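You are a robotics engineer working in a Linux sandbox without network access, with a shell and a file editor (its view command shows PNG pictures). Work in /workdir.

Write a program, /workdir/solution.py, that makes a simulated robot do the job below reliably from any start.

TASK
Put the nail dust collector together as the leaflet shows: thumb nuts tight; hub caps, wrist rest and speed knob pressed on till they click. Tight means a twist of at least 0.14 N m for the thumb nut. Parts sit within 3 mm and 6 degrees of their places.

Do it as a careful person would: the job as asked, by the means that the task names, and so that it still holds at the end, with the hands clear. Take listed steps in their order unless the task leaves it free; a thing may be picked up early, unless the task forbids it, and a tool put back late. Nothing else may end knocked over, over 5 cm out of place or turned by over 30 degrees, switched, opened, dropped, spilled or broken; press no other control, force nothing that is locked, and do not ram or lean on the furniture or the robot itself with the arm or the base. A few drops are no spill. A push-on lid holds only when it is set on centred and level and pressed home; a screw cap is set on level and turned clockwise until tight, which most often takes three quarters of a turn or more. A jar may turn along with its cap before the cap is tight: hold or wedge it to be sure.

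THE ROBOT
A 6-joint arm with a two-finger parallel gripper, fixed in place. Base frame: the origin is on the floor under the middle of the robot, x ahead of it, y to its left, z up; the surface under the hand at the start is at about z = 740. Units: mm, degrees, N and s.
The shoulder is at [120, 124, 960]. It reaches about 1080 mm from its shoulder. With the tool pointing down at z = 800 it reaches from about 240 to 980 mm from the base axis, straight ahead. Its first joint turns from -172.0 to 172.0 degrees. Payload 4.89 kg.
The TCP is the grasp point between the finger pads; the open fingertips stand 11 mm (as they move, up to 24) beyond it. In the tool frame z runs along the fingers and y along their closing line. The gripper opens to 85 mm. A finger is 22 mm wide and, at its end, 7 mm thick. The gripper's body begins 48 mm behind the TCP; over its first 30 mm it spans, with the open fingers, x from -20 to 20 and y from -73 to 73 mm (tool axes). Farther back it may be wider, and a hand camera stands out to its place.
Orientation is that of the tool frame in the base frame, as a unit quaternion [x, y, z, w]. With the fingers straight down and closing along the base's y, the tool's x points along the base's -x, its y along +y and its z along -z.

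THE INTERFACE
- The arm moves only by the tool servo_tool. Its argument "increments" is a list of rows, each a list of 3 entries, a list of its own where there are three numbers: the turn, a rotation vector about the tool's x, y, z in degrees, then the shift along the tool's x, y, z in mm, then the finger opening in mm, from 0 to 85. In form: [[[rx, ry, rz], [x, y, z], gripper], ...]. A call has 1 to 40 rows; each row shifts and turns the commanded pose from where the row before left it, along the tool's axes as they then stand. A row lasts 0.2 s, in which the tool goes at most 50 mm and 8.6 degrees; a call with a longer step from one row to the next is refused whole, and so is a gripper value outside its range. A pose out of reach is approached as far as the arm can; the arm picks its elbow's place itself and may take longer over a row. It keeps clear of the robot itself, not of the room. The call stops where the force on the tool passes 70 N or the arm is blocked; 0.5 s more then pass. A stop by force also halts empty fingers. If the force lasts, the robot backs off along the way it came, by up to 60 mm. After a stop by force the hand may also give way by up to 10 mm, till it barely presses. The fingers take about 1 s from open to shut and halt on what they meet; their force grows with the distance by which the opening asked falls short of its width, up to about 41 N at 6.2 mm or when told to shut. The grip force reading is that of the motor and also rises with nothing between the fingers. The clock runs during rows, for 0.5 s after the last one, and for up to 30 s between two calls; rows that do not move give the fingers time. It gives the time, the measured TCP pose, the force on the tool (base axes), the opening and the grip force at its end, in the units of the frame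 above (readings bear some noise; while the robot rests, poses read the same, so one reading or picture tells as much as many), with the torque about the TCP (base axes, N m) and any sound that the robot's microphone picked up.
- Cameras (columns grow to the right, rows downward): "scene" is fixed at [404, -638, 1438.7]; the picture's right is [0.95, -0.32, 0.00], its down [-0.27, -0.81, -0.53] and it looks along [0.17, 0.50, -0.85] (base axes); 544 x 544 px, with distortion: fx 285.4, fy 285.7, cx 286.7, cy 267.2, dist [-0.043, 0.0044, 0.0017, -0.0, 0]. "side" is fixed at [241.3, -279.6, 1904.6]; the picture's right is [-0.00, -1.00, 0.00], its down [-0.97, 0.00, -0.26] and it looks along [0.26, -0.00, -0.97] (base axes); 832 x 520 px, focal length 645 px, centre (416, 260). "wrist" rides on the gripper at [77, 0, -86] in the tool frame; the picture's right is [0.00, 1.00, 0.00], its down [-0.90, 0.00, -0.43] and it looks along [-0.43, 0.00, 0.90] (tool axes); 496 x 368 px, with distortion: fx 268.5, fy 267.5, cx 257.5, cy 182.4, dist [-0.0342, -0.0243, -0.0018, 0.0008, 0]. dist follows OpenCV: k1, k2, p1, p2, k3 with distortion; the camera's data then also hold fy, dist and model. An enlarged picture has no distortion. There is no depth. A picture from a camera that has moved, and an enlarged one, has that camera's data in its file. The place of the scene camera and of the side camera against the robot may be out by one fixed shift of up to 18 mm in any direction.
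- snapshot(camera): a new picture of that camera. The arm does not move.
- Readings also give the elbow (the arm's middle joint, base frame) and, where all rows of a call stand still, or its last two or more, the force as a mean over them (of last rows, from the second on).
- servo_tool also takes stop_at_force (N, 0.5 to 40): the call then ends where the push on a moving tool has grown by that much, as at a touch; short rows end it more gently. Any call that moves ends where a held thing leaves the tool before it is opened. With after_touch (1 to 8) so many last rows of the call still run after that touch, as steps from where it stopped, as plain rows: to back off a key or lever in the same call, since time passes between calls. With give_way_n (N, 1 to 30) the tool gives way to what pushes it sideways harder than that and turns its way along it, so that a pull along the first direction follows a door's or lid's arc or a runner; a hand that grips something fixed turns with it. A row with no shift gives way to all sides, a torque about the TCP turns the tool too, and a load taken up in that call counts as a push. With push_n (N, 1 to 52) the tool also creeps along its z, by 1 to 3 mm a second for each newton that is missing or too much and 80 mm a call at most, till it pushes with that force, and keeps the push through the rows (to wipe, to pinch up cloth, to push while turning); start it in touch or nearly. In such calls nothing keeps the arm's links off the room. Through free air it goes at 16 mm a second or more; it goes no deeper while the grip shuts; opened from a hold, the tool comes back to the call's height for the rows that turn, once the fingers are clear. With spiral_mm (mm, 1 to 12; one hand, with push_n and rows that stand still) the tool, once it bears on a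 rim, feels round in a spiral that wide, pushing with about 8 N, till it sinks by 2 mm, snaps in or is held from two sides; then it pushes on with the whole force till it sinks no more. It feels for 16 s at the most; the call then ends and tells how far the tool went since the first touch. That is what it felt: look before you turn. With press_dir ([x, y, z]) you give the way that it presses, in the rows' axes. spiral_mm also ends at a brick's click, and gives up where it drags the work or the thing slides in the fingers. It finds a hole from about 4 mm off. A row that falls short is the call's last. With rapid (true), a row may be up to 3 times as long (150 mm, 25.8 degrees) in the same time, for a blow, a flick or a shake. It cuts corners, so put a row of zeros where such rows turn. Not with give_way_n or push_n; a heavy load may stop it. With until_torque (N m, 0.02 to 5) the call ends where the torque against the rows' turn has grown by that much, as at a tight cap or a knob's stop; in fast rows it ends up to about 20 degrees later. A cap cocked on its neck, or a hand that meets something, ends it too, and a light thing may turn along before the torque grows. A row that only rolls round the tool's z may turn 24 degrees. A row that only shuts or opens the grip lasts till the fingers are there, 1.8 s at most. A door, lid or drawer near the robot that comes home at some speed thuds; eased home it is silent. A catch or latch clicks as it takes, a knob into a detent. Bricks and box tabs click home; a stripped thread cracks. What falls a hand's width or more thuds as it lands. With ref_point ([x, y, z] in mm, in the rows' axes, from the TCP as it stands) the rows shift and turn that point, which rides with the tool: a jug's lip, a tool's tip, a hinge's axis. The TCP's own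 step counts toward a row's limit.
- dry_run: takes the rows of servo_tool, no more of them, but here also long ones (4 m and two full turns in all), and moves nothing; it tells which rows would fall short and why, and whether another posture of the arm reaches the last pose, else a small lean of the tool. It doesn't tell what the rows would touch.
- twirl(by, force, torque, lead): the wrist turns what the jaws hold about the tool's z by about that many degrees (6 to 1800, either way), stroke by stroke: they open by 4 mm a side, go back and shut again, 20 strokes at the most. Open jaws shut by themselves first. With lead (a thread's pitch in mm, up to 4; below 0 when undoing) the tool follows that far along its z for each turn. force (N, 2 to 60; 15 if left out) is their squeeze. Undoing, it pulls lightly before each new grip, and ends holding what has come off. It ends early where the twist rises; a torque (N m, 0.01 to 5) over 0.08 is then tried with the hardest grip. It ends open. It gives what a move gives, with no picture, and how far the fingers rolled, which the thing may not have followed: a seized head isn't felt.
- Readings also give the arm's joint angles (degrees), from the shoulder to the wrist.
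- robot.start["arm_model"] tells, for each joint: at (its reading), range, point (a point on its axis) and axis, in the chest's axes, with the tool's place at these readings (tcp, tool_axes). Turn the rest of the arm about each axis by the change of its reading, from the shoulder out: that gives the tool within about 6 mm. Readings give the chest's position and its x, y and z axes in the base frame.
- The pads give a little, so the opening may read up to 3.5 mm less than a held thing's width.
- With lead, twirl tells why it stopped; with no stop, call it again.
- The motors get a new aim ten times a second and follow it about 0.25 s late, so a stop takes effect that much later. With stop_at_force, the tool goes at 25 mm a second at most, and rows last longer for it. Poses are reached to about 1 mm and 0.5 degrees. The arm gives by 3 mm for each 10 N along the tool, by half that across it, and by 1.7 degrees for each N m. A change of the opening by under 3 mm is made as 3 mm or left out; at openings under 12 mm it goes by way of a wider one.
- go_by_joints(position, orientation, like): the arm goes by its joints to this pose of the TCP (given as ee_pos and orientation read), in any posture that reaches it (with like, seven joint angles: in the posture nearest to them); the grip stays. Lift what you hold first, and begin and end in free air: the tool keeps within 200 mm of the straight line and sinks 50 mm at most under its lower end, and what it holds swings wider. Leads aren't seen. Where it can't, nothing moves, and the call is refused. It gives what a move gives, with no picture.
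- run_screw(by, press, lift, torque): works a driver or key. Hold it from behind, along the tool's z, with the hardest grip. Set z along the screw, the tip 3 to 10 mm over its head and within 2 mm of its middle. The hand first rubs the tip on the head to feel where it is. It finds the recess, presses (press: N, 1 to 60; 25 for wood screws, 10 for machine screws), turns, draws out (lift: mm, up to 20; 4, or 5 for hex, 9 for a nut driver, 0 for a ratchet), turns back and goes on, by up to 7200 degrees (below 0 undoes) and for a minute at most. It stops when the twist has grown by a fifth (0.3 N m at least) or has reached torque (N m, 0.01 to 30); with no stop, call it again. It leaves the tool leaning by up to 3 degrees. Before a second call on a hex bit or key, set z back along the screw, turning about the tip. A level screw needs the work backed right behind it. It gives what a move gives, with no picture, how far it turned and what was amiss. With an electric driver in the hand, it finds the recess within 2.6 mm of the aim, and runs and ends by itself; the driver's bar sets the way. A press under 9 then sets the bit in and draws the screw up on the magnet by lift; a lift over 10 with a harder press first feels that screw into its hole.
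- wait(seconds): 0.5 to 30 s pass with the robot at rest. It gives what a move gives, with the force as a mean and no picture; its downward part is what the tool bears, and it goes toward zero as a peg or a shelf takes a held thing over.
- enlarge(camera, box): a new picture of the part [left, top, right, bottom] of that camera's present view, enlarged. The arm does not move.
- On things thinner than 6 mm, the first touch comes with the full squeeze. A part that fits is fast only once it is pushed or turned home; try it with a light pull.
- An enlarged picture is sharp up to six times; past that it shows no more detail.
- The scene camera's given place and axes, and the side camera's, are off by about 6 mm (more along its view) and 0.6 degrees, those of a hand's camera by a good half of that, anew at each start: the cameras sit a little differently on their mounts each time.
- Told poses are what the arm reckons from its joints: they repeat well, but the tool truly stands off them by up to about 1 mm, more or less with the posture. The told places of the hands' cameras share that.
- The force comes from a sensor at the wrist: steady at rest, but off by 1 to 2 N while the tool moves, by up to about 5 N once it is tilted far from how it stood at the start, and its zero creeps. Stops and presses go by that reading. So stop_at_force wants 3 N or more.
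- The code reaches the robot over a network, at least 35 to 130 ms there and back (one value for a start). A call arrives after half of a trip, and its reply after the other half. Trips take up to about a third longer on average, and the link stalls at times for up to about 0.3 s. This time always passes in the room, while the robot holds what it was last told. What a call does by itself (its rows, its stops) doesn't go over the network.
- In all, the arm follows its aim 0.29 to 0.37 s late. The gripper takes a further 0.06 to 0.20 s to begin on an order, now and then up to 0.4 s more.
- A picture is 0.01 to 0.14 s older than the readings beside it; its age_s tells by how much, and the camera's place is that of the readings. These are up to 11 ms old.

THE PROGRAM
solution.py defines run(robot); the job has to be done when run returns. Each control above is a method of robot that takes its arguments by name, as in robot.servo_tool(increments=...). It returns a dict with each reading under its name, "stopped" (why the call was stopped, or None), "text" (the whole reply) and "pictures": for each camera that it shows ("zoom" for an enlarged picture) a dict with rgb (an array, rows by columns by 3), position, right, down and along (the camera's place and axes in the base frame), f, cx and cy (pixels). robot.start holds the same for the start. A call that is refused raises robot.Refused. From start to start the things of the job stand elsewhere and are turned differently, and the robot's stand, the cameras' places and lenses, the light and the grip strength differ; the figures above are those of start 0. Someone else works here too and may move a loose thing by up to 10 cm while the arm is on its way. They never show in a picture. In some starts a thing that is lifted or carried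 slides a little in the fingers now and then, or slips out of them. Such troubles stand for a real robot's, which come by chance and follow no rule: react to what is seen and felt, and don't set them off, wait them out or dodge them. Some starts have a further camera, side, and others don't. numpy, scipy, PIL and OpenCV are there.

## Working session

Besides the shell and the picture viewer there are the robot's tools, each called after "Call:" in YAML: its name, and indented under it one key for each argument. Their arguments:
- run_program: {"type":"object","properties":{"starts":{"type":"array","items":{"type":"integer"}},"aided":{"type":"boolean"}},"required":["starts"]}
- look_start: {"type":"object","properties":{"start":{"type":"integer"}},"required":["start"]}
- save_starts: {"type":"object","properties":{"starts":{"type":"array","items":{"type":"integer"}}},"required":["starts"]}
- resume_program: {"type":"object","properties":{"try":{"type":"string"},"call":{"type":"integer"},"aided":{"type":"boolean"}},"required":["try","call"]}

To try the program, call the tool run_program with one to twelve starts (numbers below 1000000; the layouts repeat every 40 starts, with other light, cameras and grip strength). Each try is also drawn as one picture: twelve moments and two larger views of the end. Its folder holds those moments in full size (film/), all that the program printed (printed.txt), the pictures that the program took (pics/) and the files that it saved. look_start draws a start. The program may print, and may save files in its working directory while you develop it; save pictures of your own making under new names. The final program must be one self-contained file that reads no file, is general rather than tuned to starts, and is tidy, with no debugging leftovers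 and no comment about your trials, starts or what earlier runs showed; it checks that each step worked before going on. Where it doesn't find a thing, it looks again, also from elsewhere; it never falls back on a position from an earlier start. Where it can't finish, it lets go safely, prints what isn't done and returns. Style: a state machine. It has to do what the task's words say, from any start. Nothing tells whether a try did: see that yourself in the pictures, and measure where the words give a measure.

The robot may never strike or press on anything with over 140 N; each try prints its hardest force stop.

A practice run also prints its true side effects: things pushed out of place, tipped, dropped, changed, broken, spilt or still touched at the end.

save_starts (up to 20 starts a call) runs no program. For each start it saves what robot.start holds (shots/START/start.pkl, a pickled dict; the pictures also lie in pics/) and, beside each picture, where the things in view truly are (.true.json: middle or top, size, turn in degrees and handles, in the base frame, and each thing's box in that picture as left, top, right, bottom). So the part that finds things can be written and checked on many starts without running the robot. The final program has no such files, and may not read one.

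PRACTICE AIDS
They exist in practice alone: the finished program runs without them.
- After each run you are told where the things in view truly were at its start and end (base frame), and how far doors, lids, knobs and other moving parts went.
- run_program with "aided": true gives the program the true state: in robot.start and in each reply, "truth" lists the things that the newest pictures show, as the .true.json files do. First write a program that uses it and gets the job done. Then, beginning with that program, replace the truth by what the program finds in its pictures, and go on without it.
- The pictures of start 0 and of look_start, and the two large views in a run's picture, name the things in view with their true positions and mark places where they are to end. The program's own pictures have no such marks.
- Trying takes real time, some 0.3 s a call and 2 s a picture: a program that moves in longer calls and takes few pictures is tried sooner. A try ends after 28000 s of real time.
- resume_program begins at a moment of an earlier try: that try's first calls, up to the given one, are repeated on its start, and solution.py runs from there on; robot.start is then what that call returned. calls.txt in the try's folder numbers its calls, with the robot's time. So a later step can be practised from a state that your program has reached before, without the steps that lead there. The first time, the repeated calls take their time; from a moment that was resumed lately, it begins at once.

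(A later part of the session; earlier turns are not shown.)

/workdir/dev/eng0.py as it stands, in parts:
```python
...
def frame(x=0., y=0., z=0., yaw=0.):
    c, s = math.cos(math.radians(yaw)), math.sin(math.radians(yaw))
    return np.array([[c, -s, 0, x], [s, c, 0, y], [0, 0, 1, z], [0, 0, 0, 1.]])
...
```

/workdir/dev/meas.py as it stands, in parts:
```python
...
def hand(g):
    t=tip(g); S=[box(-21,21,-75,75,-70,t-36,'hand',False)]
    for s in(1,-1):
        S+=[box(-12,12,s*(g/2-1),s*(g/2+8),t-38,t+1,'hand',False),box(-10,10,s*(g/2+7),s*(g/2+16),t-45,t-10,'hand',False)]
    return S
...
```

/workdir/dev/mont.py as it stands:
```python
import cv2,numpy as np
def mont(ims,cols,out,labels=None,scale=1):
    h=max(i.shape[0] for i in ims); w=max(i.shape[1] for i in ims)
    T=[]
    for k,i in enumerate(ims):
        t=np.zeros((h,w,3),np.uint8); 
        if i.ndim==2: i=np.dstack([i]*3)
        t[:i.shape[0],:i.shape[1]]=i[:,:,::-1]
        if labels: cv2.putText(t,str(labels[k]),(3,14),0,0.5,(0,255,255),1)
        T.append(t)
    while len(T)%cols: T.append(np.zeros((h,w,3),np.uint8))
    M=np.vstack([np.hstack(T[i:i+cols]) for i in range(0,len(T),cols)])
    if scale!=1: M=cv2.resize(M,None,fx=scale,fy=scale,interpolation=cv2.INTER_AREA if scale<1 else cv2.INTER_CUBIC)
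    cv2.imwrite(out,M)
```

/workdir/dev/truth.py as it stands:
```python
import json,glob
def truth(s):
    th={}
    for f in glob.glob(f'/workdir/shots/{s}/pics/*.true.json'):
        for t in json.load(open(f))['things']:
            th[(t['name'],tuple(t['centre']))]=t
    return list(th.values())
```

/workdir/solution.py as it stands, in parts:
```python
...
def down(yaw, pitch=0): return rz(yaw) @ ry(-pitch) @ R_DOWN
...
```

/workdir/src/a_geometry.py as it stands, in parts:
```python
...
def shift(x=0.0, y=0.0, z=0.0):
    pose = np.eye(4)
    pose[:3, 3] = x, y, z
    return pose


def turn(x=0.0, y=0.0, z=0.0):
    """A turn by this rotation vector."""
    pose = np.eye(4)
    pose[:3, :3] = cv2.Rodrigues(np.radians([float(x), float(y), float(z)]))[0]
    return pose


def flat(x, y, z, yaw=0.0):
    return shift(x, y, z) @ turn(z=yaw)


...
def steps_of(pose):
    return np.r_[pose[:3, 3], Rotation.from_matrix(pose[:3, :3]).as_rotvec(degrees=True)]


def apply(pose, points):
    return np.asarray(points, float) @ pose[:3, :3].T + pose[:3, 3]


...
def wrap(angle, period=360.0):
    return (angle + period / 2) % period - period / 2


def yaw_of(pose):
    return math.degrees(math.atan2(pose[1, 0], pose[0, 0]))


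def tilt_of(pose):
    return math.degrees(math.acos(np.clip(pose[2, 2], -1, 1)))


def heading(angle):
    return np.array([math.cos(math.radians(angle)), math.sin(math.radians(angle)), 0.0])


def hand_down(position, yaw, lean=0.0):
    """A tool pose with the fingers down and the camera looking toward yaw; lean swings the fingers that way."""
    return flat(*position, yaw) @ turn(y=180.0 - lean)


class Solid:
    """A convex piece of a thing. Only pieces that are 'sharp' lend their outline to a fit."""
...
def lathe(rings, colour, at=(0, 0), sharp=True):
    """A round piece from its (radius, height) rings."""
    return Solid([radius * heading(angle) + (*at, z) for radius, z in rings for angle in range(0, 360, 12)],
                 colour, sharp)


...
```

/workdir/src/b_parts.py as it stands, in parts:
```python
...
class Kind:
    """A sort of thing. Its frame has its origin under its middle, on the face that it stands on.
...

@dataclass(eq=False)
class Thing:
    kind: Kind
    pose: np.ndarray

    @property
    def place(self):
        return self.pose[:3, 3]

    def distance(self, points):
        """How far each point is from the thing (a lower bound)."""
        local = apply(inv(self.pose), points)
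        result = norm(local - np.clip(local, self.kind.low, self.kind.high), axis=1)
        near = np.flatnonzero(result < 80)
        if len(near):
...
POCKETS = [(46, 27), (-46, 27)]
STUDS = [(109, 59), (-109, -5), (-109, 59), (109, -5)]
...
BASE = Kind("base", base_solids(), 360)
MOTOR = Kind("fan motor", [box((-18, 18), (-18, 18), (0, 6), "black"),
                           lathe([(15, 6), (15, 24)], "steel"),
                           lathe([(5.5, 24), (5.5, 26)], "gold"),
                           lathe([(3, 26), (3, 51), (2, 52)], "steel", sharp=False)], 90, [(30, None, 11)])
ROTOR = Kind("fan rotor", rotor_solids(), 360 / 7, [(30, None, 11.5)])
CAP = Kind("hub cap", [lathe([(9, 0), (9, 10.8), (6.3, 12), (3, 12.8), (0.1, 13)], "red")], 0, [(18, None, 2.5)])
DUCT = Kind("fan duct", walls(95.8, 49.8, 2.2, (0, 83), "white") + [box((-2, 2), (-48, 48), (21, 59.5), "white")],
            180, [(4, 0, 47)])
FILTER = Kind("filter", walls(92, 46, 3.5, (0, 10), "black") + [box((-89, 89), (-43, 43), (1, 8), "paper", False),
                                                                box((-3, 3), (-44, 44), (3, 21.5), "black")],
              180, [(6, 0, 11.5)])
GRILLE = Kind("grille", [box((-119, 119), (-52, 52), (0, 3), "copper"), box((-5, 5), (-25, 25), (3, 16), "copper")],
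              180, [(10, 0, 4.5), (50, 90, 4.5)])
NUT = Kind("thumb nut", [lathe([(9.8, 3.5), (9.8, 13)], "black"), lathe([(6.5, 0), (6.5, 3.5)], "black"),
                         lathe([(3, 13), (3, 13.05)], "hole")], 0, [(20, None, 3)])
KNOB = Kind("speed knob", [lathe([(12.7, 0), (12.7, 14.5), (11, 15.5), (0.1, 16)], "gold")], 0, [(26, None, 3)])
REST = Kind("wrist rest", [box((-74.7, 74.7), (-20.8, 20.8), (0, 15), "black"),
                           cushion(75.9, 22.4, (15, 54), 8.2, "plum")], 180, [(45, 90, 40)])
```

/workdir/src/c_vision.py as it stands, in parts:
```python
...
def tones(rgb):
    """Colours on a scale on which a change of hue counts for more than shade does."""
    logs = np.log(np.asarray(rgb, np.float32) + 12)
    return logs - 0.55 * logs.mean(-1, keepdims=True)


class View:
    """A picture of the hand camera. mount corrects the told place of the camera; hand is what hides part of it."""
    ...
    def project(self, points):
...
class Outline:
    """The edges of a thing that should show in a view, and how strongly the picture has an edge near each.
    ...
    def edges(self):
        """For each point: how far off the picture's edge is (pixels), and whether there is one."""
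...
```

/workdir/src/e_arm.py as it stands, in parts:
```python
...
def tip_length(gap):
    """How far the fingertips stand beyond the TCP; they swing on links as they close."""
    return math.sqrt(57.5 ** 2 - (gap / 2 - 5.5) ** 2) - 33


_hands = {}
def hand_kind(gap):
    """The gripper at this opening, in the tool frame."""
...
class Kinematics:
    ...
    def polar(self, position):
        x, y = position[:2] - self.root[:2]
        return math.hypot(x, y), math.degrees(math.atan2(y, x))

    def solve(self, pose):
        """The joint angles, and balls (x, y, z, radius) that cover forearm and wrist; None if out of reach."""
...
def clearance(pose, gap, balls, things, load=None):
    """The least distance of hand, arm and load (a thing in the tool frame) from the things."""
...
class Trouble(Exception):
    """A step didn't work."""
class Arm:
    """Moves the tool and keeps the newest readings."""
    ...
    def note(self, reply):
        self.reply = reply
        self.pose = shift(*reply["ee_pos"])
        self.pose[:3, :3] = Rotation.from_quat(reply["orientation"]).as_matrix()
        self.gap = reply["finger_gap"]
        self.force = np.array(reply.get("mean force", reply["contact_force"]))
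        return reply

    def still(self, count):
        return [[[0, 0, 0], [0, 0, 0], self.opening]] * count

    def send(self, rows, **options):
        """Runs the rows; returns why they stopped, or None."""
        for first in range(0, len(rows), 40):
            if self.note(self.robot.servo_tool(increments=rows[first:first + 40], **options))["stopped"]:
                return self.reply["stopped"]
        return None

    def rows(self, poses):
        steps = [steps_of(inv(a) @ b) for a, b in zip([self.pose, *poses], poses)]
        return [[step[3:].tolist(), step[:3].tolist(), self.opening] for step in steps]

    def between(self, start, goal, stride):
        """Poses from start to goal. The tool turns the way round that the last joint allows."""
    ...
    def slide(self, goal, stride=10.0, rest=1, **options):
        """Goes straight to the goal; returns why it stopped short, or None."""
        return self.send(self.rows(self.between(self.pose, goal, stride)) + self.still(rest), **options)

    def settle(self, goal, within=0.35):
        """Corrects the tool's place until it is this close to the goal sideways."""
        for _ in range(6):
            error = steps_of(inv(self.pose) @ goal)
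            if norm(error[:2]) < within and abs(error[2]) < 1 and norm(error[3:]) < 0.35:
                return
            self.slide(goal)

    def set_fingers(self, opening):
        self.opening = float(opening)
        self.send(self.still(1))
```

```bash
cd /workdir && python3 - <<'E'
import re
s=open('src/b_parts.py').read()
s=s.rstrip()+'''
LEAFLET = Kind("leaflet", [Solid([(x + dx, y, z) for x, z in ((0, 0), (139, 272)) for dx in (0, 3) for y in (-215, 215)],
                                 "white"),
                           Solid([(x, y, z) for x, z in ((3, 0), (142, 272), (180, 0)) for y in (-215, 215)],
                                 "white", sharp=False)], 360)


@dataclass(eq=False)
class Seat:
    """Where a part belongs, in the frame of the base.

    guide: the height over the seat at which the part meets what guides it.
    hover: the height from which it goes straight down.
    """
    kind: Kind
    pose: np.ndarray
    guide: float
    hover: float
    joint: str = "loose"


def leaflet_steps():
    return ([Seat(MOTOR, shift(*at, 12), 8, 45) for at in POCKETS]
            + [Seat(ROTOR, shift(*at, 38), 26, 75) for at in POCKETS]
            + [Seat(CAP, shift(*at, 56), 8, 40, "click") for at in POCKETS]
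            + [Seat(DUCT, shift(0, 27, 12), 10, 115),
               Seat(FILTER, shift(0, 27, 72.5), 22.5, 70),
               Seat(GRILLE, shift(0, 27, 95), 13, 60)]
            + [Seat(NUT, shift(*at, 98), 10, 40, "thread") for at in STUDS]
            + [Seat(KNOB, shift(88, -61, 34), 11, 40, "click"),
               Seat(REST, shift(-25, -61, 34), 12, 90, "click")])


class Scene:
    """What is known to stand on the table."""

    def __init__(self):
        self.base = self.leaflet = None
        self.loose, self.filled = [], []

    def built(self):
        return [Thing(seat.kind, self.base.pose @ seat.pose) for seat in self.filled]

    def things(self, but=None):
        return [thing for thing in (self.base, self.leaflet, *self.built(), *self.loose) if thing and thing is not but]


'''
open('src/b_parts.py','w').write(s)
E
cat > src/f_pilot.py <<'E'
class Pilot:
    """Finds clear ways for the arm, and poses for the hand. load is the part in the hand, in the tool frame."""

    def __init__(self, arm, scene):
        self.arm, self.scene, self.load = arm, scene, None

    def room(self, pose, things, gap=None, load=None):
        solution = self.arm.kinematics.solve(pose)
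        if solution is None:
            return -math.inf
        return clearance(pose, self.arm.gap if gap is None else gap, solution[1], things, load)

    def roll(self, pose):
        """How far the wrist has to roll to get to this pose."""
        solution = self.arm.kinematics.solve(pose)
        return abs(solution[0][5] - self.arm.reply["joint angles"][6]) if solution else 360

    def corners(self, goal):
        """Ways to the goal as lists of corners: straight, else over the top, else drawn in toward the robot too."""
        yield [goal]
        ends = (self.arm.pose, goal)
        top = max(pose[2, 3] for pose in ends)
        for inward in (0, 40, 120, 250):
            for height in np.arange(top, max(top + 1, TABLE_Z + 440), 35):
                way = []
                for pose in ends:
                    radius, bearing = self.arm.kinematics.polar(pose[:3, 3])
                    back = min(inward, max(0, radius - 450)) * heading(bearing)
                    way.append(shift(*(UP * (height - pose[2, 3]) - back)) @ pose)
                yield way + [goal]

    def travel(self, goal):
        things = self.scene.things()
        ends = (self.arm.pose, goal)
        least = [self.room(pose, things, load=self.load) for pose in ends]

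        def is_clear(pose):
            needed = min(15, *(room - 1 + 0.2 * norm(pose[:2, 3] - end[:2, 3]) for room, end in zip(least, ends)))
            room = self.room(pose, things, load=self.load)
            return room > -math.inf and room >= needed

        for way in self.corners(goal) if least[1] > -math.inf else ():
            legs = [self.arm.between(a, b, 22 if self.load else 32) for a, b in zip([ends[0], *way], way)]
            if all(is_clear(pose) for leg in legs for pose in leg[::-1]):
                poses = [pose for leg in legs for pose in (*leg, leg[-1])]
                stopped = self.arm.send(self.arm.rows(poses) + self.arm.still(1))
                if stopped:
                    raise Trouble(f"the arm was stopped on its way ({stopped})")
                return
        raise Trouble("there is no clear way for the arm")

    def grasps(self, part, lean):
        """All grasps of the part with the fingers leaning this much, either way."""
        for width, closing, height in part.kind.grips:
            yaws = range(0, 360, 15) if closing is None else yaw_of(part.pose) + closing + np.array([90, 270])
            for yaw, sign in itertools.product(yaws, (1, -1) if lean else (1,)):
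                toward_corner = min(6, 0.4 * lean)
                touch = part.place + UP * (height + (11 - toward_corner) * math.sin(math.radians(lean)))
                pose = hand_down(touch, yaw, sign * lean) @ shift(x=-sign * toward_corner, z=-tip_length(width))
                yield pose, width, lean

    def best_grasp(self, part, suits):
        """The most upright clear grasp; suits(load, width) tells whether the part can be fitted, held that way."""
        things = self.scene.things(but=part)
        for lean, spare in itertools.product((0, 8, 15, 22, 30, 37, 44, 50, 56), (18, 10)):
            options = []
            for pose, width, lean in self.grasps(part, lean):
                grasp = Grasp(pose, width, max(14, width + spare), lean, part.kind.height + 12)
                room = min(self.room(p, things, grasp.opening) for p in (pose, grasp.above, shift(z=25) @ pose))
                if room > 2.5 and self.room(shift(*4 * heading(self.arm.kinematics.polar(pose[:3, 3])[1])) @ pose, []) > 0:
                    options.append((min(room, 12) - self.roll(pose) / 60, grasp))
            for _, grasp in sorted(options, key=lambda option: -option[0]):
                if lean or suits(Thing(part.kind, inv(grasp.pose) @ part.pose), grasp.width):
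                    return grasp
        raise Trouble(f"the {part.kind.name} can't be reached")

    def best_setting(self, target, load, width):
        """The load's pose at the target, turned so that the hand has most room; None if it has none."""
        things, options = self.scene.things(), []
        for yaw in np.arange(0, 359, load.kind.period if load.kind.period >= 90 else 15):
            pose = target @ turn(z=yaw)
            tool = pose @ inv(load.pose)
            room = min(self.room(shift(z=z) @ tool, things, width + 6) for z in (0, 40, 120))
            if room > -5:
                options.append((min(room, 12) - self.roll(tool) / 60, pose))
        return max(options, key=lambda option: option[0])[1] if options else None

    def free_spot(self, load, width):
        """A pose for the load on a clear part of the table, well within reach."""
        things = self.scene.things()
        known = np.vstack([apply(thing.pose, thing.kind.skin)[:, :2] for thing in things])
        table = ConvexHull(np.vstack([known, *self.scene.cleared])).equations
        start = self.arm.pose @ load.pose
        level = turn(z=yaw_of(start))
        spots = [np.array([x, y, TABLE_Z]) for x in range(300, 900, 25) for y in range(-800, 400, 25)]
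        spots = [spot for spot in spots if 480 < self.arm.kinematics.polar(spot)[0] < 860]
        spots.sort(key=lambda spot: norm(spot - start[:3, 3]))
        for margin, spot, yaw in itertools.product((30, 12), spots, (0, 30, -30, 60, -60, 90, -90)):
            pose = shift(*spot) @ turn(z=yaw) @ level
            outline = apply(pose, load.kind.skin)
            if ((outline[:, :2] @ table[:, :2].T + table[:, 2]).max() < 0
                    and all(thing.distance(outline).min() > margin for thing in things)
                    and all(self.room(shift(z=z) @ pose @ inv(load.pose), things, width + 12) > 8 for z in (0, 40))):
                return pose
        raise Trouble(f"there is no room to set the {load.kind.name} down")


E
python3 - <<'E'
s=open('/workdir/src/f_pilot.py').read()
s='''@dataclass(eq=False)
class Grasp:
    pose: np.ndarray
    width: float
    opening: float
    lean: float
    approach: float

    @property
    def above(self):
        return self.pose @ shift(z=-self.approach)


'''+s
open('/workdir/src/f_pilot.py','w').write(s)
s=open('/workdir/src/b_parts.py').read()
s=s.replace('''    """What is known to stand on the table."""''','''    """What is known to stand on the table; cleared holds the outlines of where parts stood."""''').replace("self.loose, self.filled = [], []","self.loose, self.filled, self.cleared = [], [], []")
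open('/workdir/src/b_parts.py','w').write(s)
s=open('/workdir/src/e_arm.py').read().rstrip()
s+='''


class Eye:
    """Takes pictures with the hand camera."""

    def __init__(self, robot, arm):
        self.robot, self.arm, self.mount = robot, arm, np.eye(4)
        self.lens = View(robot.start["pictures"]["wrist"], self.mount, None)
        self.offset = inv(arm.pose) @ self.lens.told

    def aim(self, pose):
        """The camera as it would stand at this pose of the tool."""
        self.lens.told, self.lens.mount = pose @ self.offset, self.mount
        return self.lens

    def look(self, thing=None, margin=0.0):
        """The whole picture, or the part of it that shows the thing with a margin (mm) all round."""
        if thing is None:
            picture = self.robot.snapshot(camera="wrist")["pictures"]["wrist"]
        else:
            lens = self.aim(self.arm.pose)
            points = np.vstack([apply(thing.pose, thing.kind.skin) + margin * heading(a) for a in (0, 90, 180, 270)])
            pixels = np.clip(lens.project(points), 0, lens.size)
            low, high = pixels.min(0), pixels.max(0)
            size = lens.size * np.clip(((high - low + 8) / lens.size).max(), 1 / 6, 1)
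            corner = np.clip((low + high - size) / 2, 0, lens.size - size)
            picture = self.robot.enlarge(camera="wrist", box=[int(v) for v in (*corner, *(corner + size))])
            picture = picture["pictures"]["zoom"]
        view = View(picture, self.mount, None)
        view.hand = Thing(hand_kind(self.arm.gap), view.pose @ inv(CAMERA))
        return view


'''
open('/workdir/src/e_arm.py','w').write(s)
E
cat > src/g_job.py <<'E'
# ---------------------------------------------------------------- the job

class Job:
    """The state machine. Each state does one step, checks it and returns the next state."""

    def __init__(self, robot):
        self.arm, self.scene = Arm(robot), Scene()
        self.eye, self.pilot = Eye(robot, self.arm), Pilot(self.arm, self.scene)
        self.todo = leaflet_steps()
        self.part = self.grasp = self.setting = None

    @property
    def seat(self):
        return self.todo[0]

    @property
    def held(self):
        return Thing(self.pilot.load.kind, self.arm.pose @ self.pilot.load.pose)

    def run(self, state):
        while state:
            state = state()

    def survey(self):
        raise NotImplementedError

    def calibrate(self):
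        """Views the base from several sides, which tells both its place and how the camera sits."""
        base, views = self.scene.base, []
        bearing = self.arm.kinematics.polar(base.place)[1]
        for yaw, lean in ((0, 15), (75, 0), (150, -10), (0, -25), (-85, 0), (-170, -10)):
            pose = hand_down((0, 0, 0), bearing + yaw, lean)
            camera = pose @ CAMERA
            pose[:3, 3] = base.place + 20 * UP - 290 * camera[:3, 2] - camera[:3, 3]
            if self.pilot.room(pose, self.scene.things()) > 15:
                self.pilot.travel(pose)
                views.append(self.eye.look(base, 15))
        others = self.scene.things(but=base)
        base = fit(views, base, others, (12, 12, 0, 0, 0, 5))[0]
        self.eye.mount, self.scene.base, quality = calibrate(views, base, others)
        return self.choose

    def choose(self):
        if not self.todo:
            return self.finish
        parts = [part for part in self.scene.loose if part.kind is self.seat.kind]
        self.part = min(parts, key=lambda part: self.arm.kinematics.polar(part.place)[0])
        return self.locate

    def suits(self, load, width):
        return self.pilot.best_setting(self.scene.base.pose @ self.seat.pose, load, width) is not None

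    def locate(self):
        """Looks at the part from above the grasp."""
        part, things = self.part, self.scene.things()
        grasp = self.pilot.best_grasp(part, self.suits)
        stands = [shift(z=up) @ grasp.pose @ shift(z=-back) for back, up in ((100, 0), (70, 40), (40, 70), (70, 0))]
        self.pilot.travel(max(stands, key=lambda pose: min(15, self.pilot.room(pose, things))))
        found, quality = fit([self.eye.look(part, 14)], part, self.scene.things(but=part),
                             (12, 12, 0, 0, 0, min(part.kind.period / 2, 12 if part.kind.radius > 45 else 45)))
        part.pose = found.pose
        return self.pick

    def pick(self):
        arm, part = self.arm, self.part
        self.grasp = grasp = self.pilot.best_grasp(part, self.suits)
        arm.set_fingers(grasp.opening)
        self.pilot.travel(grasp.above)
        arm.settle(grasp.above, within=0.6)
        if arm.slide(grasp.pose, stride=3, stop_at_force=6):
            raise Trouble(f"the fingers met something on their way to the {part.kind.name}")
        arm.set_fingers(max(0, grasp.width - 9))
        if not grasp.width - 5 < arm.gap < grasp.width + 2:
            raise Trouble(f"the fingers didn't close on the {part.kind.name}")
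        pose = inv(arm.pose) @ part.pose
        pose[1, 3] = 0
        self.pilot.load = Thing(part.kind, pose)
        self.scene.loose.remove(part)
        self.scene.cleared.append(apply(part.pose, part.kind.skin)[:, :2])
        arm.slide(shift(z=20) @ arm.pose, stride=5)
        return self.bring_near if grasp.lean else self.carry

    def bring_near(self):
        """Sets the part down where it can be taken afresh with upright fingers."""
        arm, load = self.arm, self.pilot.load
        tool = self.pilot.free_spot(load, self.grasp.width) @ inv(load.pose)
        self.pilot.travel(shift(z=20) @ tool)
        arm.slide(shift(z=-2) @ tool, stride=2, stop_at_force=4)
        self.part = self.held
        self.part.pose = flat(*self.part.place[:2], TABLE_Z, yaw_of(self.part.pose))
        self.let_go(12)
        self.scene.loose.append(self.part)
        return self.locate

    def let_go(self, spare):
        self.arm.set_fingers(max(14, self.grasp.width + spare))
        self.pilot.load = None
        self.arm.slide(shift(z=self.grasp.approach) @ self.arm.pose, stride=8)

    def carry(self):
        load = self.pilot.load
        target = self.pilot.best_setting(self.scene.base.pose @ self.seat.pose, load, self.grasp.width)
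        self.setting = inv(self.scene.base.pose) @ target
        self.pilot.travel(shift(z=self.seat.hover) @ target @ inv(load.pose))
        return self.align

    def align(self):
        """Finds how the part sits in the hand, and where the base is now."""
        arm, scene, held = self.arm, self.scene, self.held
        near, wide = self.eye.look(held, 6), self.eye.look()
        spread = (2.5, 2.5, 0.3, 0.3, 0.3, 4 if held.kind.period else 0)
        held, quality = fit([near], held, scene.things(), spread)
        self.pilot.load = Thing(held.kind, inv(arm.pose) @ held.pose)
        scene.base, quality = fit([wide, near], scene.base, scene.things(but=scene.base) + [held], (3, 3, 0, 0, 0, 1.5))
        return self.insert

    def tool_at(self, height):
        return self.scene.base.pose @ shift(z=height) @ self.setting @ inv(self.pilot.load.pose)

    def height(self):
        """How far the held part is over its seat."""
        return self.held.place[2] - TABLE_Z - self.seat.pose[2, 3]

    def insert(self):
        arm, seat = self.arm, self.seat
        arm.slide(self.tool_at(seat.hover))
        arm.slide(self.tool_at(seat.guide + 4), stride=5, stop_at_force=5)
        arm.settle(self.tool_at(seat.guide + 4))
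        arm.slide(self.tool_at(-3), stride=1.5, stop_at_force=5)
        if seat.joint == "loose" and self.height() > 2:
            arm.send(arm.still(10), push_n=10, spiral_mm=4)
        return {"loose": self.release, "click": self.press, "thread": self.screw}[seat.joint]

    def press(self):
        self.arm.send(self.arm.still(10), push_n=30, spiral_mm=3)
        return self.release

    def screw(self):
        self.arm.note(self.arm.robot.twirl(by=1800, force=30, torque=0.2, lead=2))
        return self.release

    def release(self):
        self.let_go(8)
        self.seat.pose = self.setting
        self.scene.filled.append(self.todo.pop(0))
        return self.check

    def check(self):
        return self.choose

    def finish(self):
        return None


E
cat > dev/harness.py <<'E'


# ================= development harness (not part of the final program)
import pickle, base64, zlib, time, traceback
NAMES={'dust collector base':'BASE','fan motor':'MOTOR','fan rotor':'ROTOR','fan duct':'DUCT','pleated filter':'FILTER','grille':'GRILLE','hub cap':'CAP','thumb nut':'NUT','wrist rest':'REST','speed knob':'KNOB'}
def truth_things(T):
    return [Thing(globals()[NAMES[t['name']]],flat(t['centre'][0],t['centre'][1],t['foot_top_z'][0],t['yaw'])) for t in T if t['name'] in NAMES]
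KINDS={k.name:k for k in list(globals().values()) if isinstance(k,Kind)}
def _kind(name,gap=None): return KINDS[name] if name!='hand' else hand_kind(gap)
def fmt(p): return '(%.1f %.1f %.1f yaw %.1f tilt %.1f)'%(*p[:3,3],yaw_of(p),tilt_of(p))
def pack(x):
    """objects -> plain data"""
    if isinstance(x,Kind): return ('K',x.name,next((g for g,k in _hands.items() if k is x),None))
    if isinstance(x,(Thing,Seat,Grasp,View)): return ('O',type(x).__name__,id(x),{k:pack(v) for k,v in vars(x).items() if k!='tones'})
    if isinstance(x,list): return [pack(v) for v in x]
    if isinstance(x,dict): return {k:pack(v) for k,v in x.items()}
    return x
def unpack(x,memo):
    if isinstance(x,tuple) and x and isinstance(x[0],str) and x[0]=='K': return _kind(x[1],x[2])
    if isinstance(x,tuple) and x and isinstance(x[0],str) and x[0]=='O':
        if x[2] not in memo:
            o=object.__new__(globals()[x[1]]); memo[x[2]]=o; o.__dict__.update({k:unpack(v,memo) for k,v in x[3].items()})
            if x[1]=='View': o.tones=tones(cv2.GaussianBlur(o.rgb.astype(np.float32),(0,0),0.7))
        return memo[x[2]]
    if isinstance(x,list): return [unpack(v,memo) for v in x]
    if isinstance(x,dict): return {k:unpack(v,memo) for k,v in x.items()}
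    return x
def overlay(view,thing,others,scale=1):
    im=cv2.resize(view.rgb,None,fx=scale,fy=scale,interpolation=cv2.INTER_CUBIC).copy()
    o=Outline(view,thing,others,0.6)
    if o.count:
        off,found=o.edges(); ok=found&(abs(off)<0.9+0.2/o.pixel)
        for p,k in zip(view.project(o.points),ok): cv2.circle(im,tuple(int(round(a)) for a in (p+.5)*scale-.5),1,(255,255,0) if k else (255,0,255),-1)
    return im
class Spy:
    def __init__(s,robot,n=0):
        s._r=robot; s.start=robot.start; s.Refused=robot.Refused; s.n=n; s.truth=robot.start.get('truth',[]); s.seen=list(s.truth); s.verbose=False
    def __getattr__(s,name):
        def call(**kw):
            r=getattr(s._r,name)(**kw); s.n+=1
            if r.get('pictures') and 'truth' in r: s.truth=r['truth']; s.seen+=r['truth']
            opts={k:v for k,v in kw.items() if k not in('increments','camera','box')}
            if 'ee_pos' in r and (opts or r['stopped'] or r.get('sound') or s.verbose):
                extra={k:v for k,v in r.items() if k not in STD and 'joints allow' not in k}
                print('   #%d %s %s z=%.1f F=%s T=%s gap=%.1f stop=%s %s'%(s.n,name,opts,r['ee_pos'][2],list(map(float,r['contact_force'])),list(map(float,r['torque'])),r['finger_gap'],r['stopped'],extra))
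                if name=='twirl' or 'push_n' in kw: s.text=r['text']; print('      TEXT',' | '.join(l for l in r['text'].split('\n') if l.split(':')[0] not in STD and not l.startswith('truth'))[:500])
            return r
        return call
STD={'time','ee_pos','orientation','contact_force','torque','finger_gap','grip_force','joint angles','elbow','chest position','chest axes','stopped','text','pictures','truth','mean force'}
FITS=[]; SPY=[None]
_fit=fit
def logged_fit(views,thing,others,spread,frame=None):
    t0=time.time(); t,q=_fit(views,thing,others,spread,frame); spy=SPY[0]
    c=[x for x in spy.truth if NAMES.get(x['name']) and globals()[NAMES[x['name']]] is t.kind]; tr=''
    if c:
        mid=apply(t.pose,(0,0,t.kind.height/2)); x=min(c,key=lambda x:norm(mid-x['centre'])); tr='err %s yaw %.1f truetilt %s'%((mid-x['centre']).round(1),wrap(yaw_of(t.pose)-x['yaw'],t.kind.period) if t.kind.period else 0,x['tilt'])
    print('   fit%d %s %s q=%.2f moved %s %s %.2fs'%(len(FITS),t.kind.name,fmt(t.pose),q,steps_of(inv(thing.pose)@t.pose).round(1),tr,time.time()-t0))
    FITS.append(pack(dict(views=list(views),thing=thing,others=list(others),spread=spread,frame=frame,result=t,q=q,truth=spy.truth,call=spy.n,state=SPY[1] if len(SPY)>1 else '')))
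    return t,q
def save_state(job):
    return pack(dict(job={k:v for k,v in vars(job).items() if k not in('arm','scene','eye','pilot')},scene=dict(vars(job.scene)),mount=job.eye.mount,offset=job.eye.offset,load=job.pilot.load,opening=job.arm.opening))
def load_state(job,d):
    d=unpack(d,{}); vars(job).update(d['job']); vars(job.scene).update(d['scene']); job.eye.mount=d['mount']; job.eye.offset=d['offset']; job.pilot.load=d['load']; job.arm.opening=d['opening']
E
cat > dev/devrun.py <<'E'

class DevJob(Job):
    def survey(self):
        spy=SPY[0]; self.arm.slide(shift(z=1110-self.arm.pose[2,3])@self.arm.pose,stride=40); views=[]
        for radius,bearing in ((420,5),(750,5),(750,-20),(750,-45),(750,-68),(420,-65),(420,-30)):
            self.pilot.travel(hand_down(self.arm.kinematics.root*(1,1,0)+radius*heading(bearing)+1110*UP,bearing,-8)); views.append(self.eye.look())
        pickle.dump(pack(dict(views=views,truth=spy.seen)),open('survey.pkl','wb'))
        T={}
        for t in spy.seen: T[(t['name'],tuple(t['centre']))]=t
        things=truth_things(T.values())
        self.scene.base=[t for t in things if t.kind is BASE][-1]; self.scene.loose=[t for t in things if t.kind is not BASE]
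        print('   survey',len(things))
        return self.calibrate
def run(robot):
    global fit
    fit=logged_fit
    blob=pickle.loads(zlib.decompress(base64.b64decode(RESUME))) if RESUME else None
    spy=Spy(robot,blob['call'] if blob else 0); SPY[:]=[spy,'']
    if blob: spy.start=dict(blob['start'],**{k:v for k,v in robot.start.items() if k!='pictures'}); spy.start.update(blob['readings'])
    job=(DevJob if AIDED_SURVEY else Job)(spy); state=job.survey
    if blob: load_state(job,blob['state']); state=getattr(job,blob['next'])
    p=robot.start if not blob else blob['start']
    small=dict(p,pictures={'wrist':dict(p['pictures']['wrist'],rgb=np.zeros_like(p['pictures']['wrist']['rgb']))}); small.pop('truth',None); small.pop('text',None)
    points={}; t0=time.time()
    try:
        while state:
            SPY[1]=state.__name__
            points[spy.n,state.__name__]=dict(call=spy.n,next=state.__name__,state=save_state(job),start=small,readings={k:v for k,v in job.arm.reply.items() if k not in('truth','text','pictures')})
            print('#%d %s %s t=%.0f real=%.0f'%(spy.n,state.__name__,job.todo[0].kind.name if job.todo else '',job.arm.reply['time'],time.time()-t0), 'height %.1f'%job.height() if job.pilot.load and state.__name__ in('press','screw','release') else '')
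            if STOP and STOP(job,state): break
            state=job.step(state) if hasattr(job,'step') else state()
    except Exception: traceback.print_exc(); print(traceback.format_exc())
    pickle.dump(points,open('points.pkl','wb')); pickle.dump(FITS,open('fits.pkl','wb'))
E
cat > build.py <<'E'
"""build.py final | dev [--truth] [--resume RUN CALL [STATE]] [--stop EXPR]"""
import sys,glob,pickle,zlib,base64
a=sys.argv[1:]; src=''.join(open(f).read() for f in sorted(glob.glob('/workdir/src/[a-g]_*.py')))
if a[0]=='final': out=src+open('/workdir/src/h_run.py').read()
else:
    res=''
    if '--resume' in a:
        i=a.index('--resume'); P=pickle.load(open(glob.glob('/workdir/runs/%s_*/points.pkl'%a[i+1])[0],'rb'))
        k=[k for k in P if k[0]==int(a[i+2]) and (len(a)<i+4 or a[i+3].startswith('--') or k[1]==a[i+3])][0]; print('resume',k)
        res=base64.b64encode(zlib.compress(pickle.dumps(P[k]))).decode()
    stop='lambda job,state: '+a[a.index('--stop')+1] if '--stop' in a else 'None'
    out=src+open('/workdir/dev/harness.py').read()+'RESUME=%r\nAIDED_SURVEY=%r\nSTOP=%s\n'%(res,'--truth' in a,stop)+open('/workdir/dev/devrun.py').read()
    if '--extra' in a: out+=open(a[a.index('--extra')+1]).read()
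open('/workdir/solution.py','w').write(out); compile(out,'solution.py','exec'); print('built',len(out.split('\n')),'lines')
E
python3 build.py dev --truth --stop "job.todo[0].kind is DUCT"; python3 -c "
import sys; sys.path.insert(0,'dev')
from truth import truth
import math
for s in range(40):
    T=truth(s); b=[t for t in T if 'base' in t['name']][0]
    print(s,len(T),b['centre'][:2],b['yaw'],[(t['name'].split()[-1],round(math.hypot(t['centre'][0]-60,t['centre'][1]))) for t in T if math.hypot(t['centre'][0]-60,t['centre'][1])>915], 'maxx',max(t['centre'][0] for t in T))
"
```

```text
built 1037 lines
0 16 [654.0, -260.0] -90.0 [('grille', 974), ('nut', 915)] maxx 827.0
1 16 [647.0, -305.0] -75.0 [('nut', 930)] maxx 797.0
2 16 [655.0, -314.0] -104.0 [('grille', 966)] maxx 822.0
3 16 [588.0, -385.0] -94.0 [('grille', 1008)] maxx 786.0
4 16 [604.0, -260.0] -90.0 [('grille', 964)] maxx 792.0
5 16 [663.0, -378.0] -83.0 [('grille', 970)] maxx 855.0
6 16 [696.0, -386.0] -93.0 [('rotor', 920), ('grille', 1011)] maxx 840.0
7 16 [598.0, -243.0] -90.0 [] maxx 814.0
8 16 [604.0, -410.0] -90.0 [('grille', 1023), ('knob', 988)] maxx 780.0
9 16 [682.0, -284.0] -88.0 [('grille', 1030)] maxx 872.0
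10 16 [673.0, -466.0] -86.0 [('grille', 1010), ('cap', 927), ('nut', 1050)] maxx 835.0
11 16 [614.0, -301.0] -94.0 [('grille', 1016)] maxx 820.0
12 16 [618.0, -242.0] -76.0 [] maxx 791.0
13 16 [762.0, -295.0] -81.0 [('rotor', 926), ('grille', 993), ('nut', 972)] maxx 946.0
14 15 [626.0, -367.0] -96.0 [('grille', 1028)] maxx 768.0
15 16 [670.0, -323.0] -180.0 [] maxx 836.0
16 16 [740.0, -392.0] -95.0 [('rotor', 918), ('grille', 998), ('nut', 920)] maxx 870.0
17 16 [599.0, -348.0] -87.0 [('rotor', 941), ('grille', 1065)] maxx 829.0
18 16 [668.0, -363.0] -89.0 [('grille', 1013)] maxx 850.0
19 16 [568.0, -327.0] -91.0 [] maxx 709.0
20 16 [626.0, -393.0] -91.0 [('rotor', 957), ('grille', 994), ('nut', 937)] maxx 814.0
21 16 [625.0, -385.0] -88.0 [('rotor', 952), ('grille', 1054), ('knob', 934)] maxx 774.0
22 16 [604.0, -407.0] -89.0 [('grille', 940), ('nut', 1007), ('nut', 920)] maxx 784.0
23 16 [737.0, -351.0] -84.0 [('grille', 1065), ('nut', 990)] maxx 887.0
24 16 [681.0, -283.0] -108.0 [('grille', 962), ('nut', 1032)] maxx 904.0
25 16 [762.0, -277.0] -85.0 [('grille', 959), ('nut', 925), ('nut', 947)] maxx 930.0
26 16 [705.0, -310.0] -86.0 [('rotor', 968), ('grille', 1055)] maxx 897.0
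27 16 [704.0, -360.0] -90.0 [('grille', 1022)] maxx 862.0
28 16 [623.0, -410.0] -90.0 [('grille', 972)] maxx 791.0
29 16 [672.0, -475.0] -93.0 [('rotor', 961), ('grille', 1050), ('nut', 938), ('nut', 1039)] maxx 891.0
30 16 [682.0, -263.0] -178.0 [('rotor', 924), ('grille', 1030), ('nut', 920)] maxx 862.0
31 16 [576.0, -421.0] -177.0 [] maxx 733.0
32 16 [557.0, -323.0] -85.0 [] maxx 797.0
33 16 [510.0, -386.0] -90.0 [] maxx 731.0
34 16 [644.0, -376.0] -98.0 [('grille', 925), ('nut', 970)] maxx 802.0
35 16 [594.0, -438.0] 90.0 [('rotor', 917), ('grille', 974)] maxx 764.0
36 16 [704.0, -310.0] -90.0 [('grille', 1064)] maxx 908.0
37 16 [589.0, -376.0] -87.0 [('grille', 982)] maxx 747.0
38 16 [605.0, -471.0] -92.0 [('grille', 1025), ('nut', 959), ('nut', 1052)] maxx 824.0
39 16 [620.0, -337.0] -89.0 [('grille', 960)] maxx 802.0
```

Call:
run_program:
  starts: [7]
  aided: true

```text
start 7: the program ran to its end; ended at 99 s after 49 calls; force stops 0; side effects: dust motor0 is still touched; picture: runs/008_start7/film.png
truly, at the start (base frame, mm): dust collector base middle [598.0, -243.0, 794.0], turned -90.0 degrees; fan motor middle [687.0, -44.0, 766.0], turned -45.0 degrees; fan rotor middle [578.0, -464.0, 749.0], turned -87.0 degrees; fan motor middle [435.0, -242.0, 766.0], turned 123.0 degrees; fan rotor middle [438.0, -593.0, 749.0], turned 7.0 degrees; fan duct middle [814.0, 102.0, 781.0], turned -111.0 degrees; pleated filter middle [558.0, 14.0, 751.0], turned -73.0 degrees; grille middle [698.0, -579.0, 748.0], turned -87.0 degrees; hub cap middle [437.0, -450.0, 746.0], turned 134.0 degrees; hub cap middle [786.0, -476.0, 746.0], turned -47.0 degrees; thumb nut middle [803.0, -57.0, 746.0], turned 31.0 degrees; thumb nut middle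 [784.0, -259.0, 746.0], turned -50.0 degrees; thumb nut middle [775.0, -379.0, 746.0], turned -5.0 degrees; thumb nut middle [462.0, -311.0, 746.0], turned -94.0 degrees; wrist rest middle [419.0, -80.0, 767.0], turned 106.0 degrees; speed knob middle [543.0, -547.0, 748.0], turned -11.0 degrees
truly, at the end (base frame, mm): dust collector base middle [598.0, -243.0, 794.0], turned -90.0 degrees; fan motor middle [687.0, -43.0, 766.0], turned -45.0 degrees; fan rotor middle [578.0, -464.0, 749.0], turned -87.0 degrees; fan motor middle [624.0, -289.0, 778.0], turned 180.0 degrees; fan rotor middle [438.0, -593.0, 749.0], turned 7.0 degrees; fan duct middle [814.0, 102.0, 781.0], turned -111.0 degrees; pleated filter middle [558.0, 14.0, 751.0], turned -73.0 degrees; grille middle [698.0, -579.0, 748.0], turned -87.0 degrees; hub cap middle [437.0, -450.0, 746.0], turned 134.0 degrees; hub cap middle [786.0, -476.0, 746.0], turned -47.0 degrees; thumb nut middle [803.0, -57.0, 746.0], turned 31.0 degrees; thumb nut middle [784.0, -259.0, 746.0], turned -50.0 degrees; thumb nut middle [775.0, -379.0, 746.0], turned -5.0 degrees; thumb nut middle [462.0, -311.0, 746.0], turned -94.0 degrees; wrist rest middle [419.0, -80.0, 767.0], turned 106.0 degrees; speed knob middle [543.0, -547.0, 748.0], turned -11.0 degrees
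2.2 739.9 yaw -90.4 tilt 0.0) q=0.84 moved [ 0.2  0.1 -0.   0.   0.  -0.1] err [-0.5  0.8 -0.1] yaw -0.4 truetilt 0 0.15s
#37 insert fan motor t=69 real=50 
   #39 servo_tool {'stop_at_force': 5} z=798.7 F=[0.6, 0.7, 0.8] T=[-0.1, 0.08, 0.02] gap=31.6 stop=None {}
   #40 servo_tool {'stop_at_force': 5} z=793.2 F=[1.1, 0.4, -0.5] T=[-0.05, 0.21, 0.01] gap=31.6 stop=stopped in row 7: the force on the tool changed by as much as was asked; the commanded pose now lies on the row's line, as far along as the tool got {'stopped in row 7': "the force on the tool changed by as much as was asked; the commanded pose now lies on the row's line, as far along as the tool got"}
   #41 servo_tool {'push_n': 10, 'spiral_mm': 4} z=786.9 F=[1.9, -0.1, 1.1] T=[0.08, 0.11, -0.01] gap=31.6 stop=stopped in row 10: it sank and bears again, or is held from two sides; the commanded pose is now the measured one {'the tool went since the first touch': [-1.1, 0.3, 0.2], 'stopped in row 10': 'it sank and bears again, or is held from two sides; the commanded pose is now the measured one'}
      TEXT joints allow a turn about the tool's z of: [60.0, -280.0] | the tool went since the first touch: [-1.1, 0.3, 0.2] | stopped in row 10: it sank and bears again, or is held from two sides; the commanded pose is now the measured one
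#41 release fan motor t=81 real=63 height 0.1
#43 check fan motor t=85 real=66 
#43 choose fan motor t=85 real=66 
#43 locate fan motor t=85 real=66 
   fit4 fan motor (686.2 -43.7 740.0 yaw -44.8 tilt 0.0) q=0.78 moved [-0.8 -0.4  0.   0.  -0.   0.2] err [-0.8  0.3  0. ] yaw 0.2 truetilt 0 0.09s
#45 pick fan motor t=89 real=69 
   #48 servo_tool {'stop_at_force': 6} z=774.6 F=[0.5, 0.0, 0.2] T=[-0.01, 0.07, 0.04] gap=48.4 stop=None {}
Traceback (most recent call last):
  File "solution.py", line 1034, in run
    state=job.step(state) if hasattr(job,'step') else state()
                                                      ~~~~~^^
  File "solution.py", line 857, in pick
    raise Trouble(f"the fingers didn't close on the {part.kind.name}")
<run_path>.Trouble: the fingers didn't close on the fan motor
Traceback (most recent call last):
  File "solution.py", line 1034, in run
    state=job.step(state) if hasattr(job,'step') else state()
                                                      ~~~~~^^
  File "solution.py", line 857, in pick
    raise Trouble(f"the fingers didn't close on the {part.kind.name}")
<run_path>.Trouble: the fingers didn't close on the fan motor
```

```bash
cd /workdir && head -30 runs/008_start7/printed.txt | cut -c1-250; cat > dev/lib.py <<'E'
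import sys,glob; sys.path.insert(0,'/workdir/dev')
for f in sorted(glob.glob('/workdir/src/[a-g]_*.py'))+['/workdir/dev/harness.py']: exec(compile(open(f).read(),f,'exec'))
from mont import mont
def rundir(r): return glob.glob('/workdir/runs/%03d_*'%int(r))[0]
def loadfits(r): return [unpack(f,{}) for f in pickle.load(open(rundir(r)+'/fits.pkl','rb'))]
E
cat > dev/showfits.py <<'E'
exec(open('/workdir/dev/lib.py').read())
F=loadfits(sys.argv[1]); idx=[int(a) for a in sys.argv[2:]] or range(len(F)); ims=[];L=[]
for i in idx:
    f=F[i]
    for v in f['views'][:2]: ims.append(overlay(v,f['result'],f['others'])); L.append('%d %s %s q=%.2f'%(i,f['state'],f['thing'].kind.name,f['q']))
mont(ims,4 if len(ims)<13 else 6,'/workdir/tmp/a.png',labels=L,scale=1 if len(ims)<13 else .67)
E
python3 dev/showfits.py 8
```

```text
#0 survey fan motor t=0 real=0 
   survey 16
#15 calibrate fan motor t=27 real=19 
   fit0 base (599.8 -242.0 740.0 yaw -90.6 tilt 0.0) q=0.42 moved [-1.   1.8  0.  -0.  -0.  -0.6] err [1.8 1.  0. ] yaw -0.6 truetilt 0 0.46s
#27 choose fan motor t=49 real=36 
#27 locate fan motor t=49 real=36 
   fit1 fan motor (433.2 -240.7 740.0 yaw 122.8 tilt 0.0) q=0.80 moved [ 2.1  0.9 -0.   0.  -0.  -0.2] err [-1.8  1.3 -0. ] yaw -0.2 truetilt 0 0.07s
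#29 pick fan motor t=52 real=38 
   #32 servo_tool {'stop_at_force': 6} z=774.8 F=[0.4, 0.1, 0.7] T=[-0.02, 0.05, 0.02] gap=48.4 stop=None {}
#34 carry fan motor t=64 real=45 
#35 align fan motor t=69 real=48 
   fit2 fan motor (623.8 -287.9 797.1 yaw 179.4 tilt 0.3) q=0.60 moved [-0.5 -1.1  0.   0.1  0.1 -0.3] err [-1.3  0.3  0.1] yaw -0.6 truetilt 0 0.04s
   fit3 base (597.5 -242.2 739.9 yaw -90.4 tilt 0.0) q=0.84 moved [ 0.2  0.1 -0.   0.   0.  -0.1] err [-0.5  0.8 -0.1] yaw -0.4 truetilt 0 0.15s
#37 insert fan motor t=69 real=50 
   #39 servo_tool {'stop_at_force': 5} z=798.7 F=[0.6, 0.7, 0.8] T=[-0.1, 0.08, 0.02] gap=31.6 stop=None {}
   #40 servo_tool {'stop_at_force': 5} z=793.2 F=[1.1, 0.4, -0.5] T=[-0.05, 0.21, 0.01] gap=31.6 stop=stopped in row 7: the force on the tool changed by as much as was asked; the commanded pose now lies on the row's line, as far along as the tool got
   #41 servo_tool {'push_n': 10, 'spiral_mm': 4} z=786.9 F=[1.9, -0.1, 1.1] T=[0.08, 0.11, -0.01] gap=31.6 stop=stopped in row 10: it sank and bears again, or is held from two sides; the commanded pose is now the measured one {'the tool went since th
      TEXT joints allow a turn about the tool's z of: [60.0, -280.0] | the tool went since the first touch: [-1.1, 0.3, 0.2] | stopped in row 10: it sank and bears again, or is held from two sides; the commanded pose is now the measured one
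#41 release fan motor t=81 real=63 height 0.1
#43 check fan motor t=85 real=66 
#43 choose fan motor t=85 real=66 
#43 locate fan motor t=85 real=66 
   fit4 fan motor (686.2 -43.7 740.0 yaw -44.8 tilt 0.0) q=0.78 moved [-0.8 -0.4  0.   0.  -0.   0.2] err [-0.8  0.3  0. ] yaw 0.2 truetilt 0 0.09s
#45 pick fan motor t=89 real=69 
   #48 servo_tool {'stop_at_force': 6} z=774.6 F=[0.5, 0.0, 0.2] T=[-0.01, 0.07, 0.04] gap=48.4 stop=None {}
Traceback (most recent call last):
  File "solution.py", line 1034, in run
    state=job.step(state) if hasattr(job,'step') else state()
                                                      ~~~~~^^
  File "solution.py", line 857, in pick
```

View /workdir/tmp/a.png

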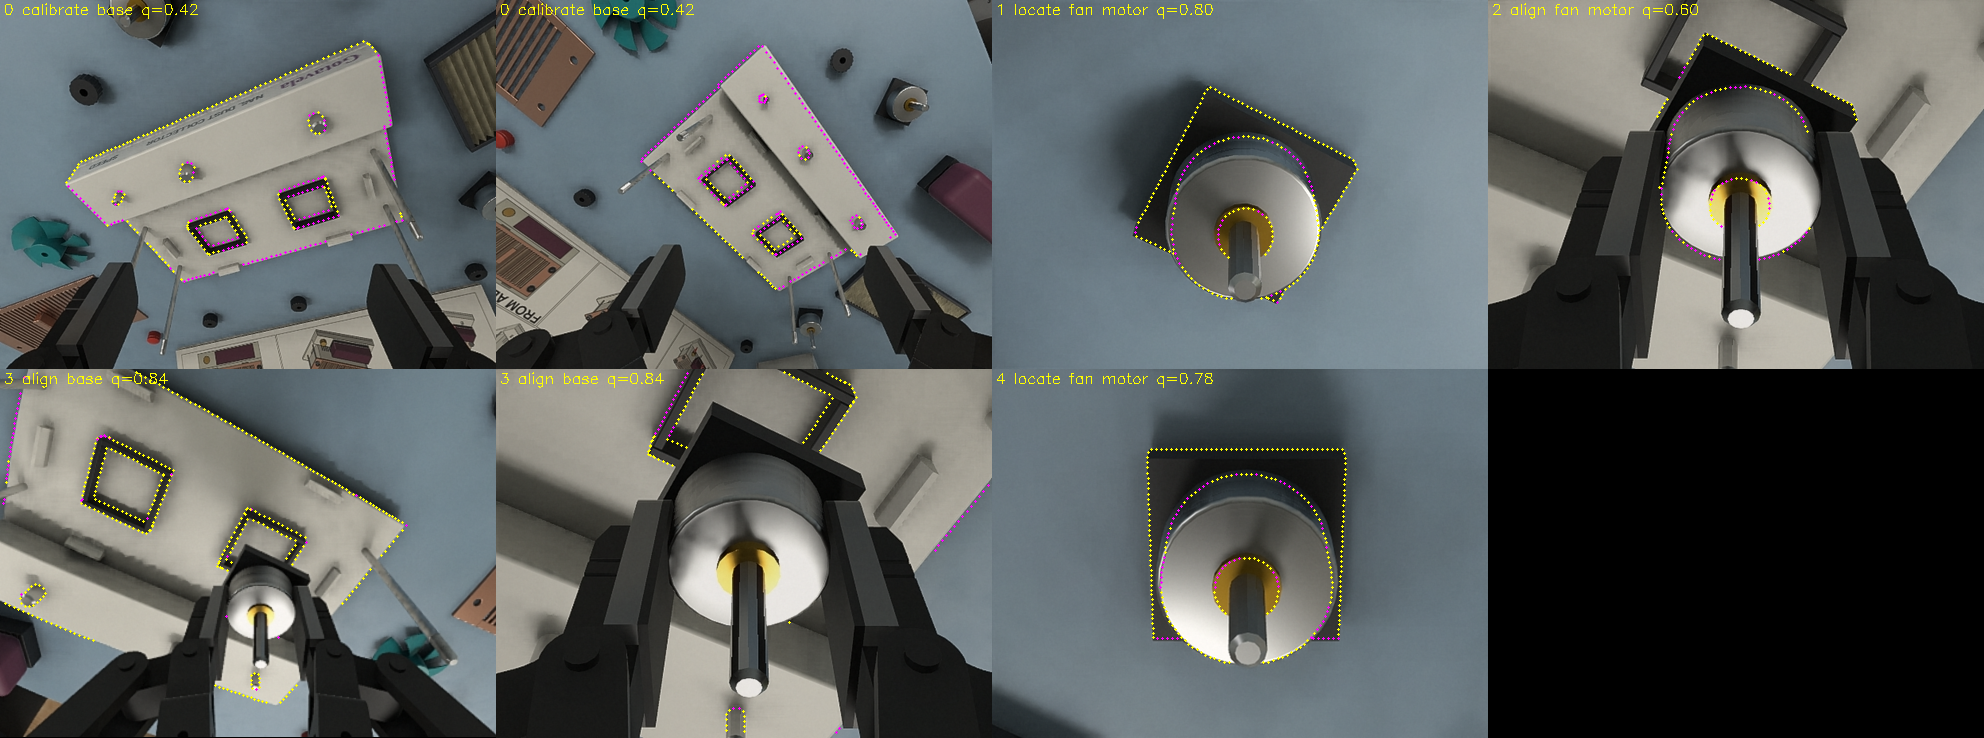

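```bash
cd /workdir && python3 - <<'E'
s=open('src/b_parts.py').read()
s=s.replace('lathe([(15, 6), (15, 24)], "steel")','lathe([(16, 6), (16, 23), (15, 24)], "steel")').replace('lathe([(5.5, 24), (5.5, 26)], "gold")','lathe([(6, 24), (6, 26)], "gold")').replace('90, [(30, None, 11)])','90, [(32, None, 11)])')
open('src/b_parts.py','w').write(s)
s=open('src/g_job.py').read()
s=s.replace("grasp.width - 5 < arm.gap < grasp.width + 2","grasp.width - 5 < arm.gap < grasp.width + 4")
open('src/g_job.py','w').write(s)
s=open('dev/harness.py').read()
s=s.replace("""extra={k:v for k,v in r.items() if k not in STD and 'joints allow' not in k}""","""extra={k:v for k,v in r.items() if k not in STD and 'joints allow' not in k and not k.startswith('stopped')}""")
s=s.replace("r['finger_gap'],r['stopped'],extra))","r['finger_gap'],(r['stopped'] or '').split('; the commanded')[0].replace('the force on the tool changed by as much as was asked','TOUCH').replace('stopped in ',''),extra))")
s=s.replace("if name=='twirl' or 'push_n' in kw: s.text","if name=='twirl' and s.verbose: s.text")
open('dev/harness.py','w').write(s)
s=open('dev/devrun.py').read()
s=s.replace("traceback.print_exc(); print(","print(")
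open('dev/devrun.py','w').write(s)
E
python3 build.py dev --truth --resume 008 45
```

```text
resume (45, 'pick')
built 1037 lines
```

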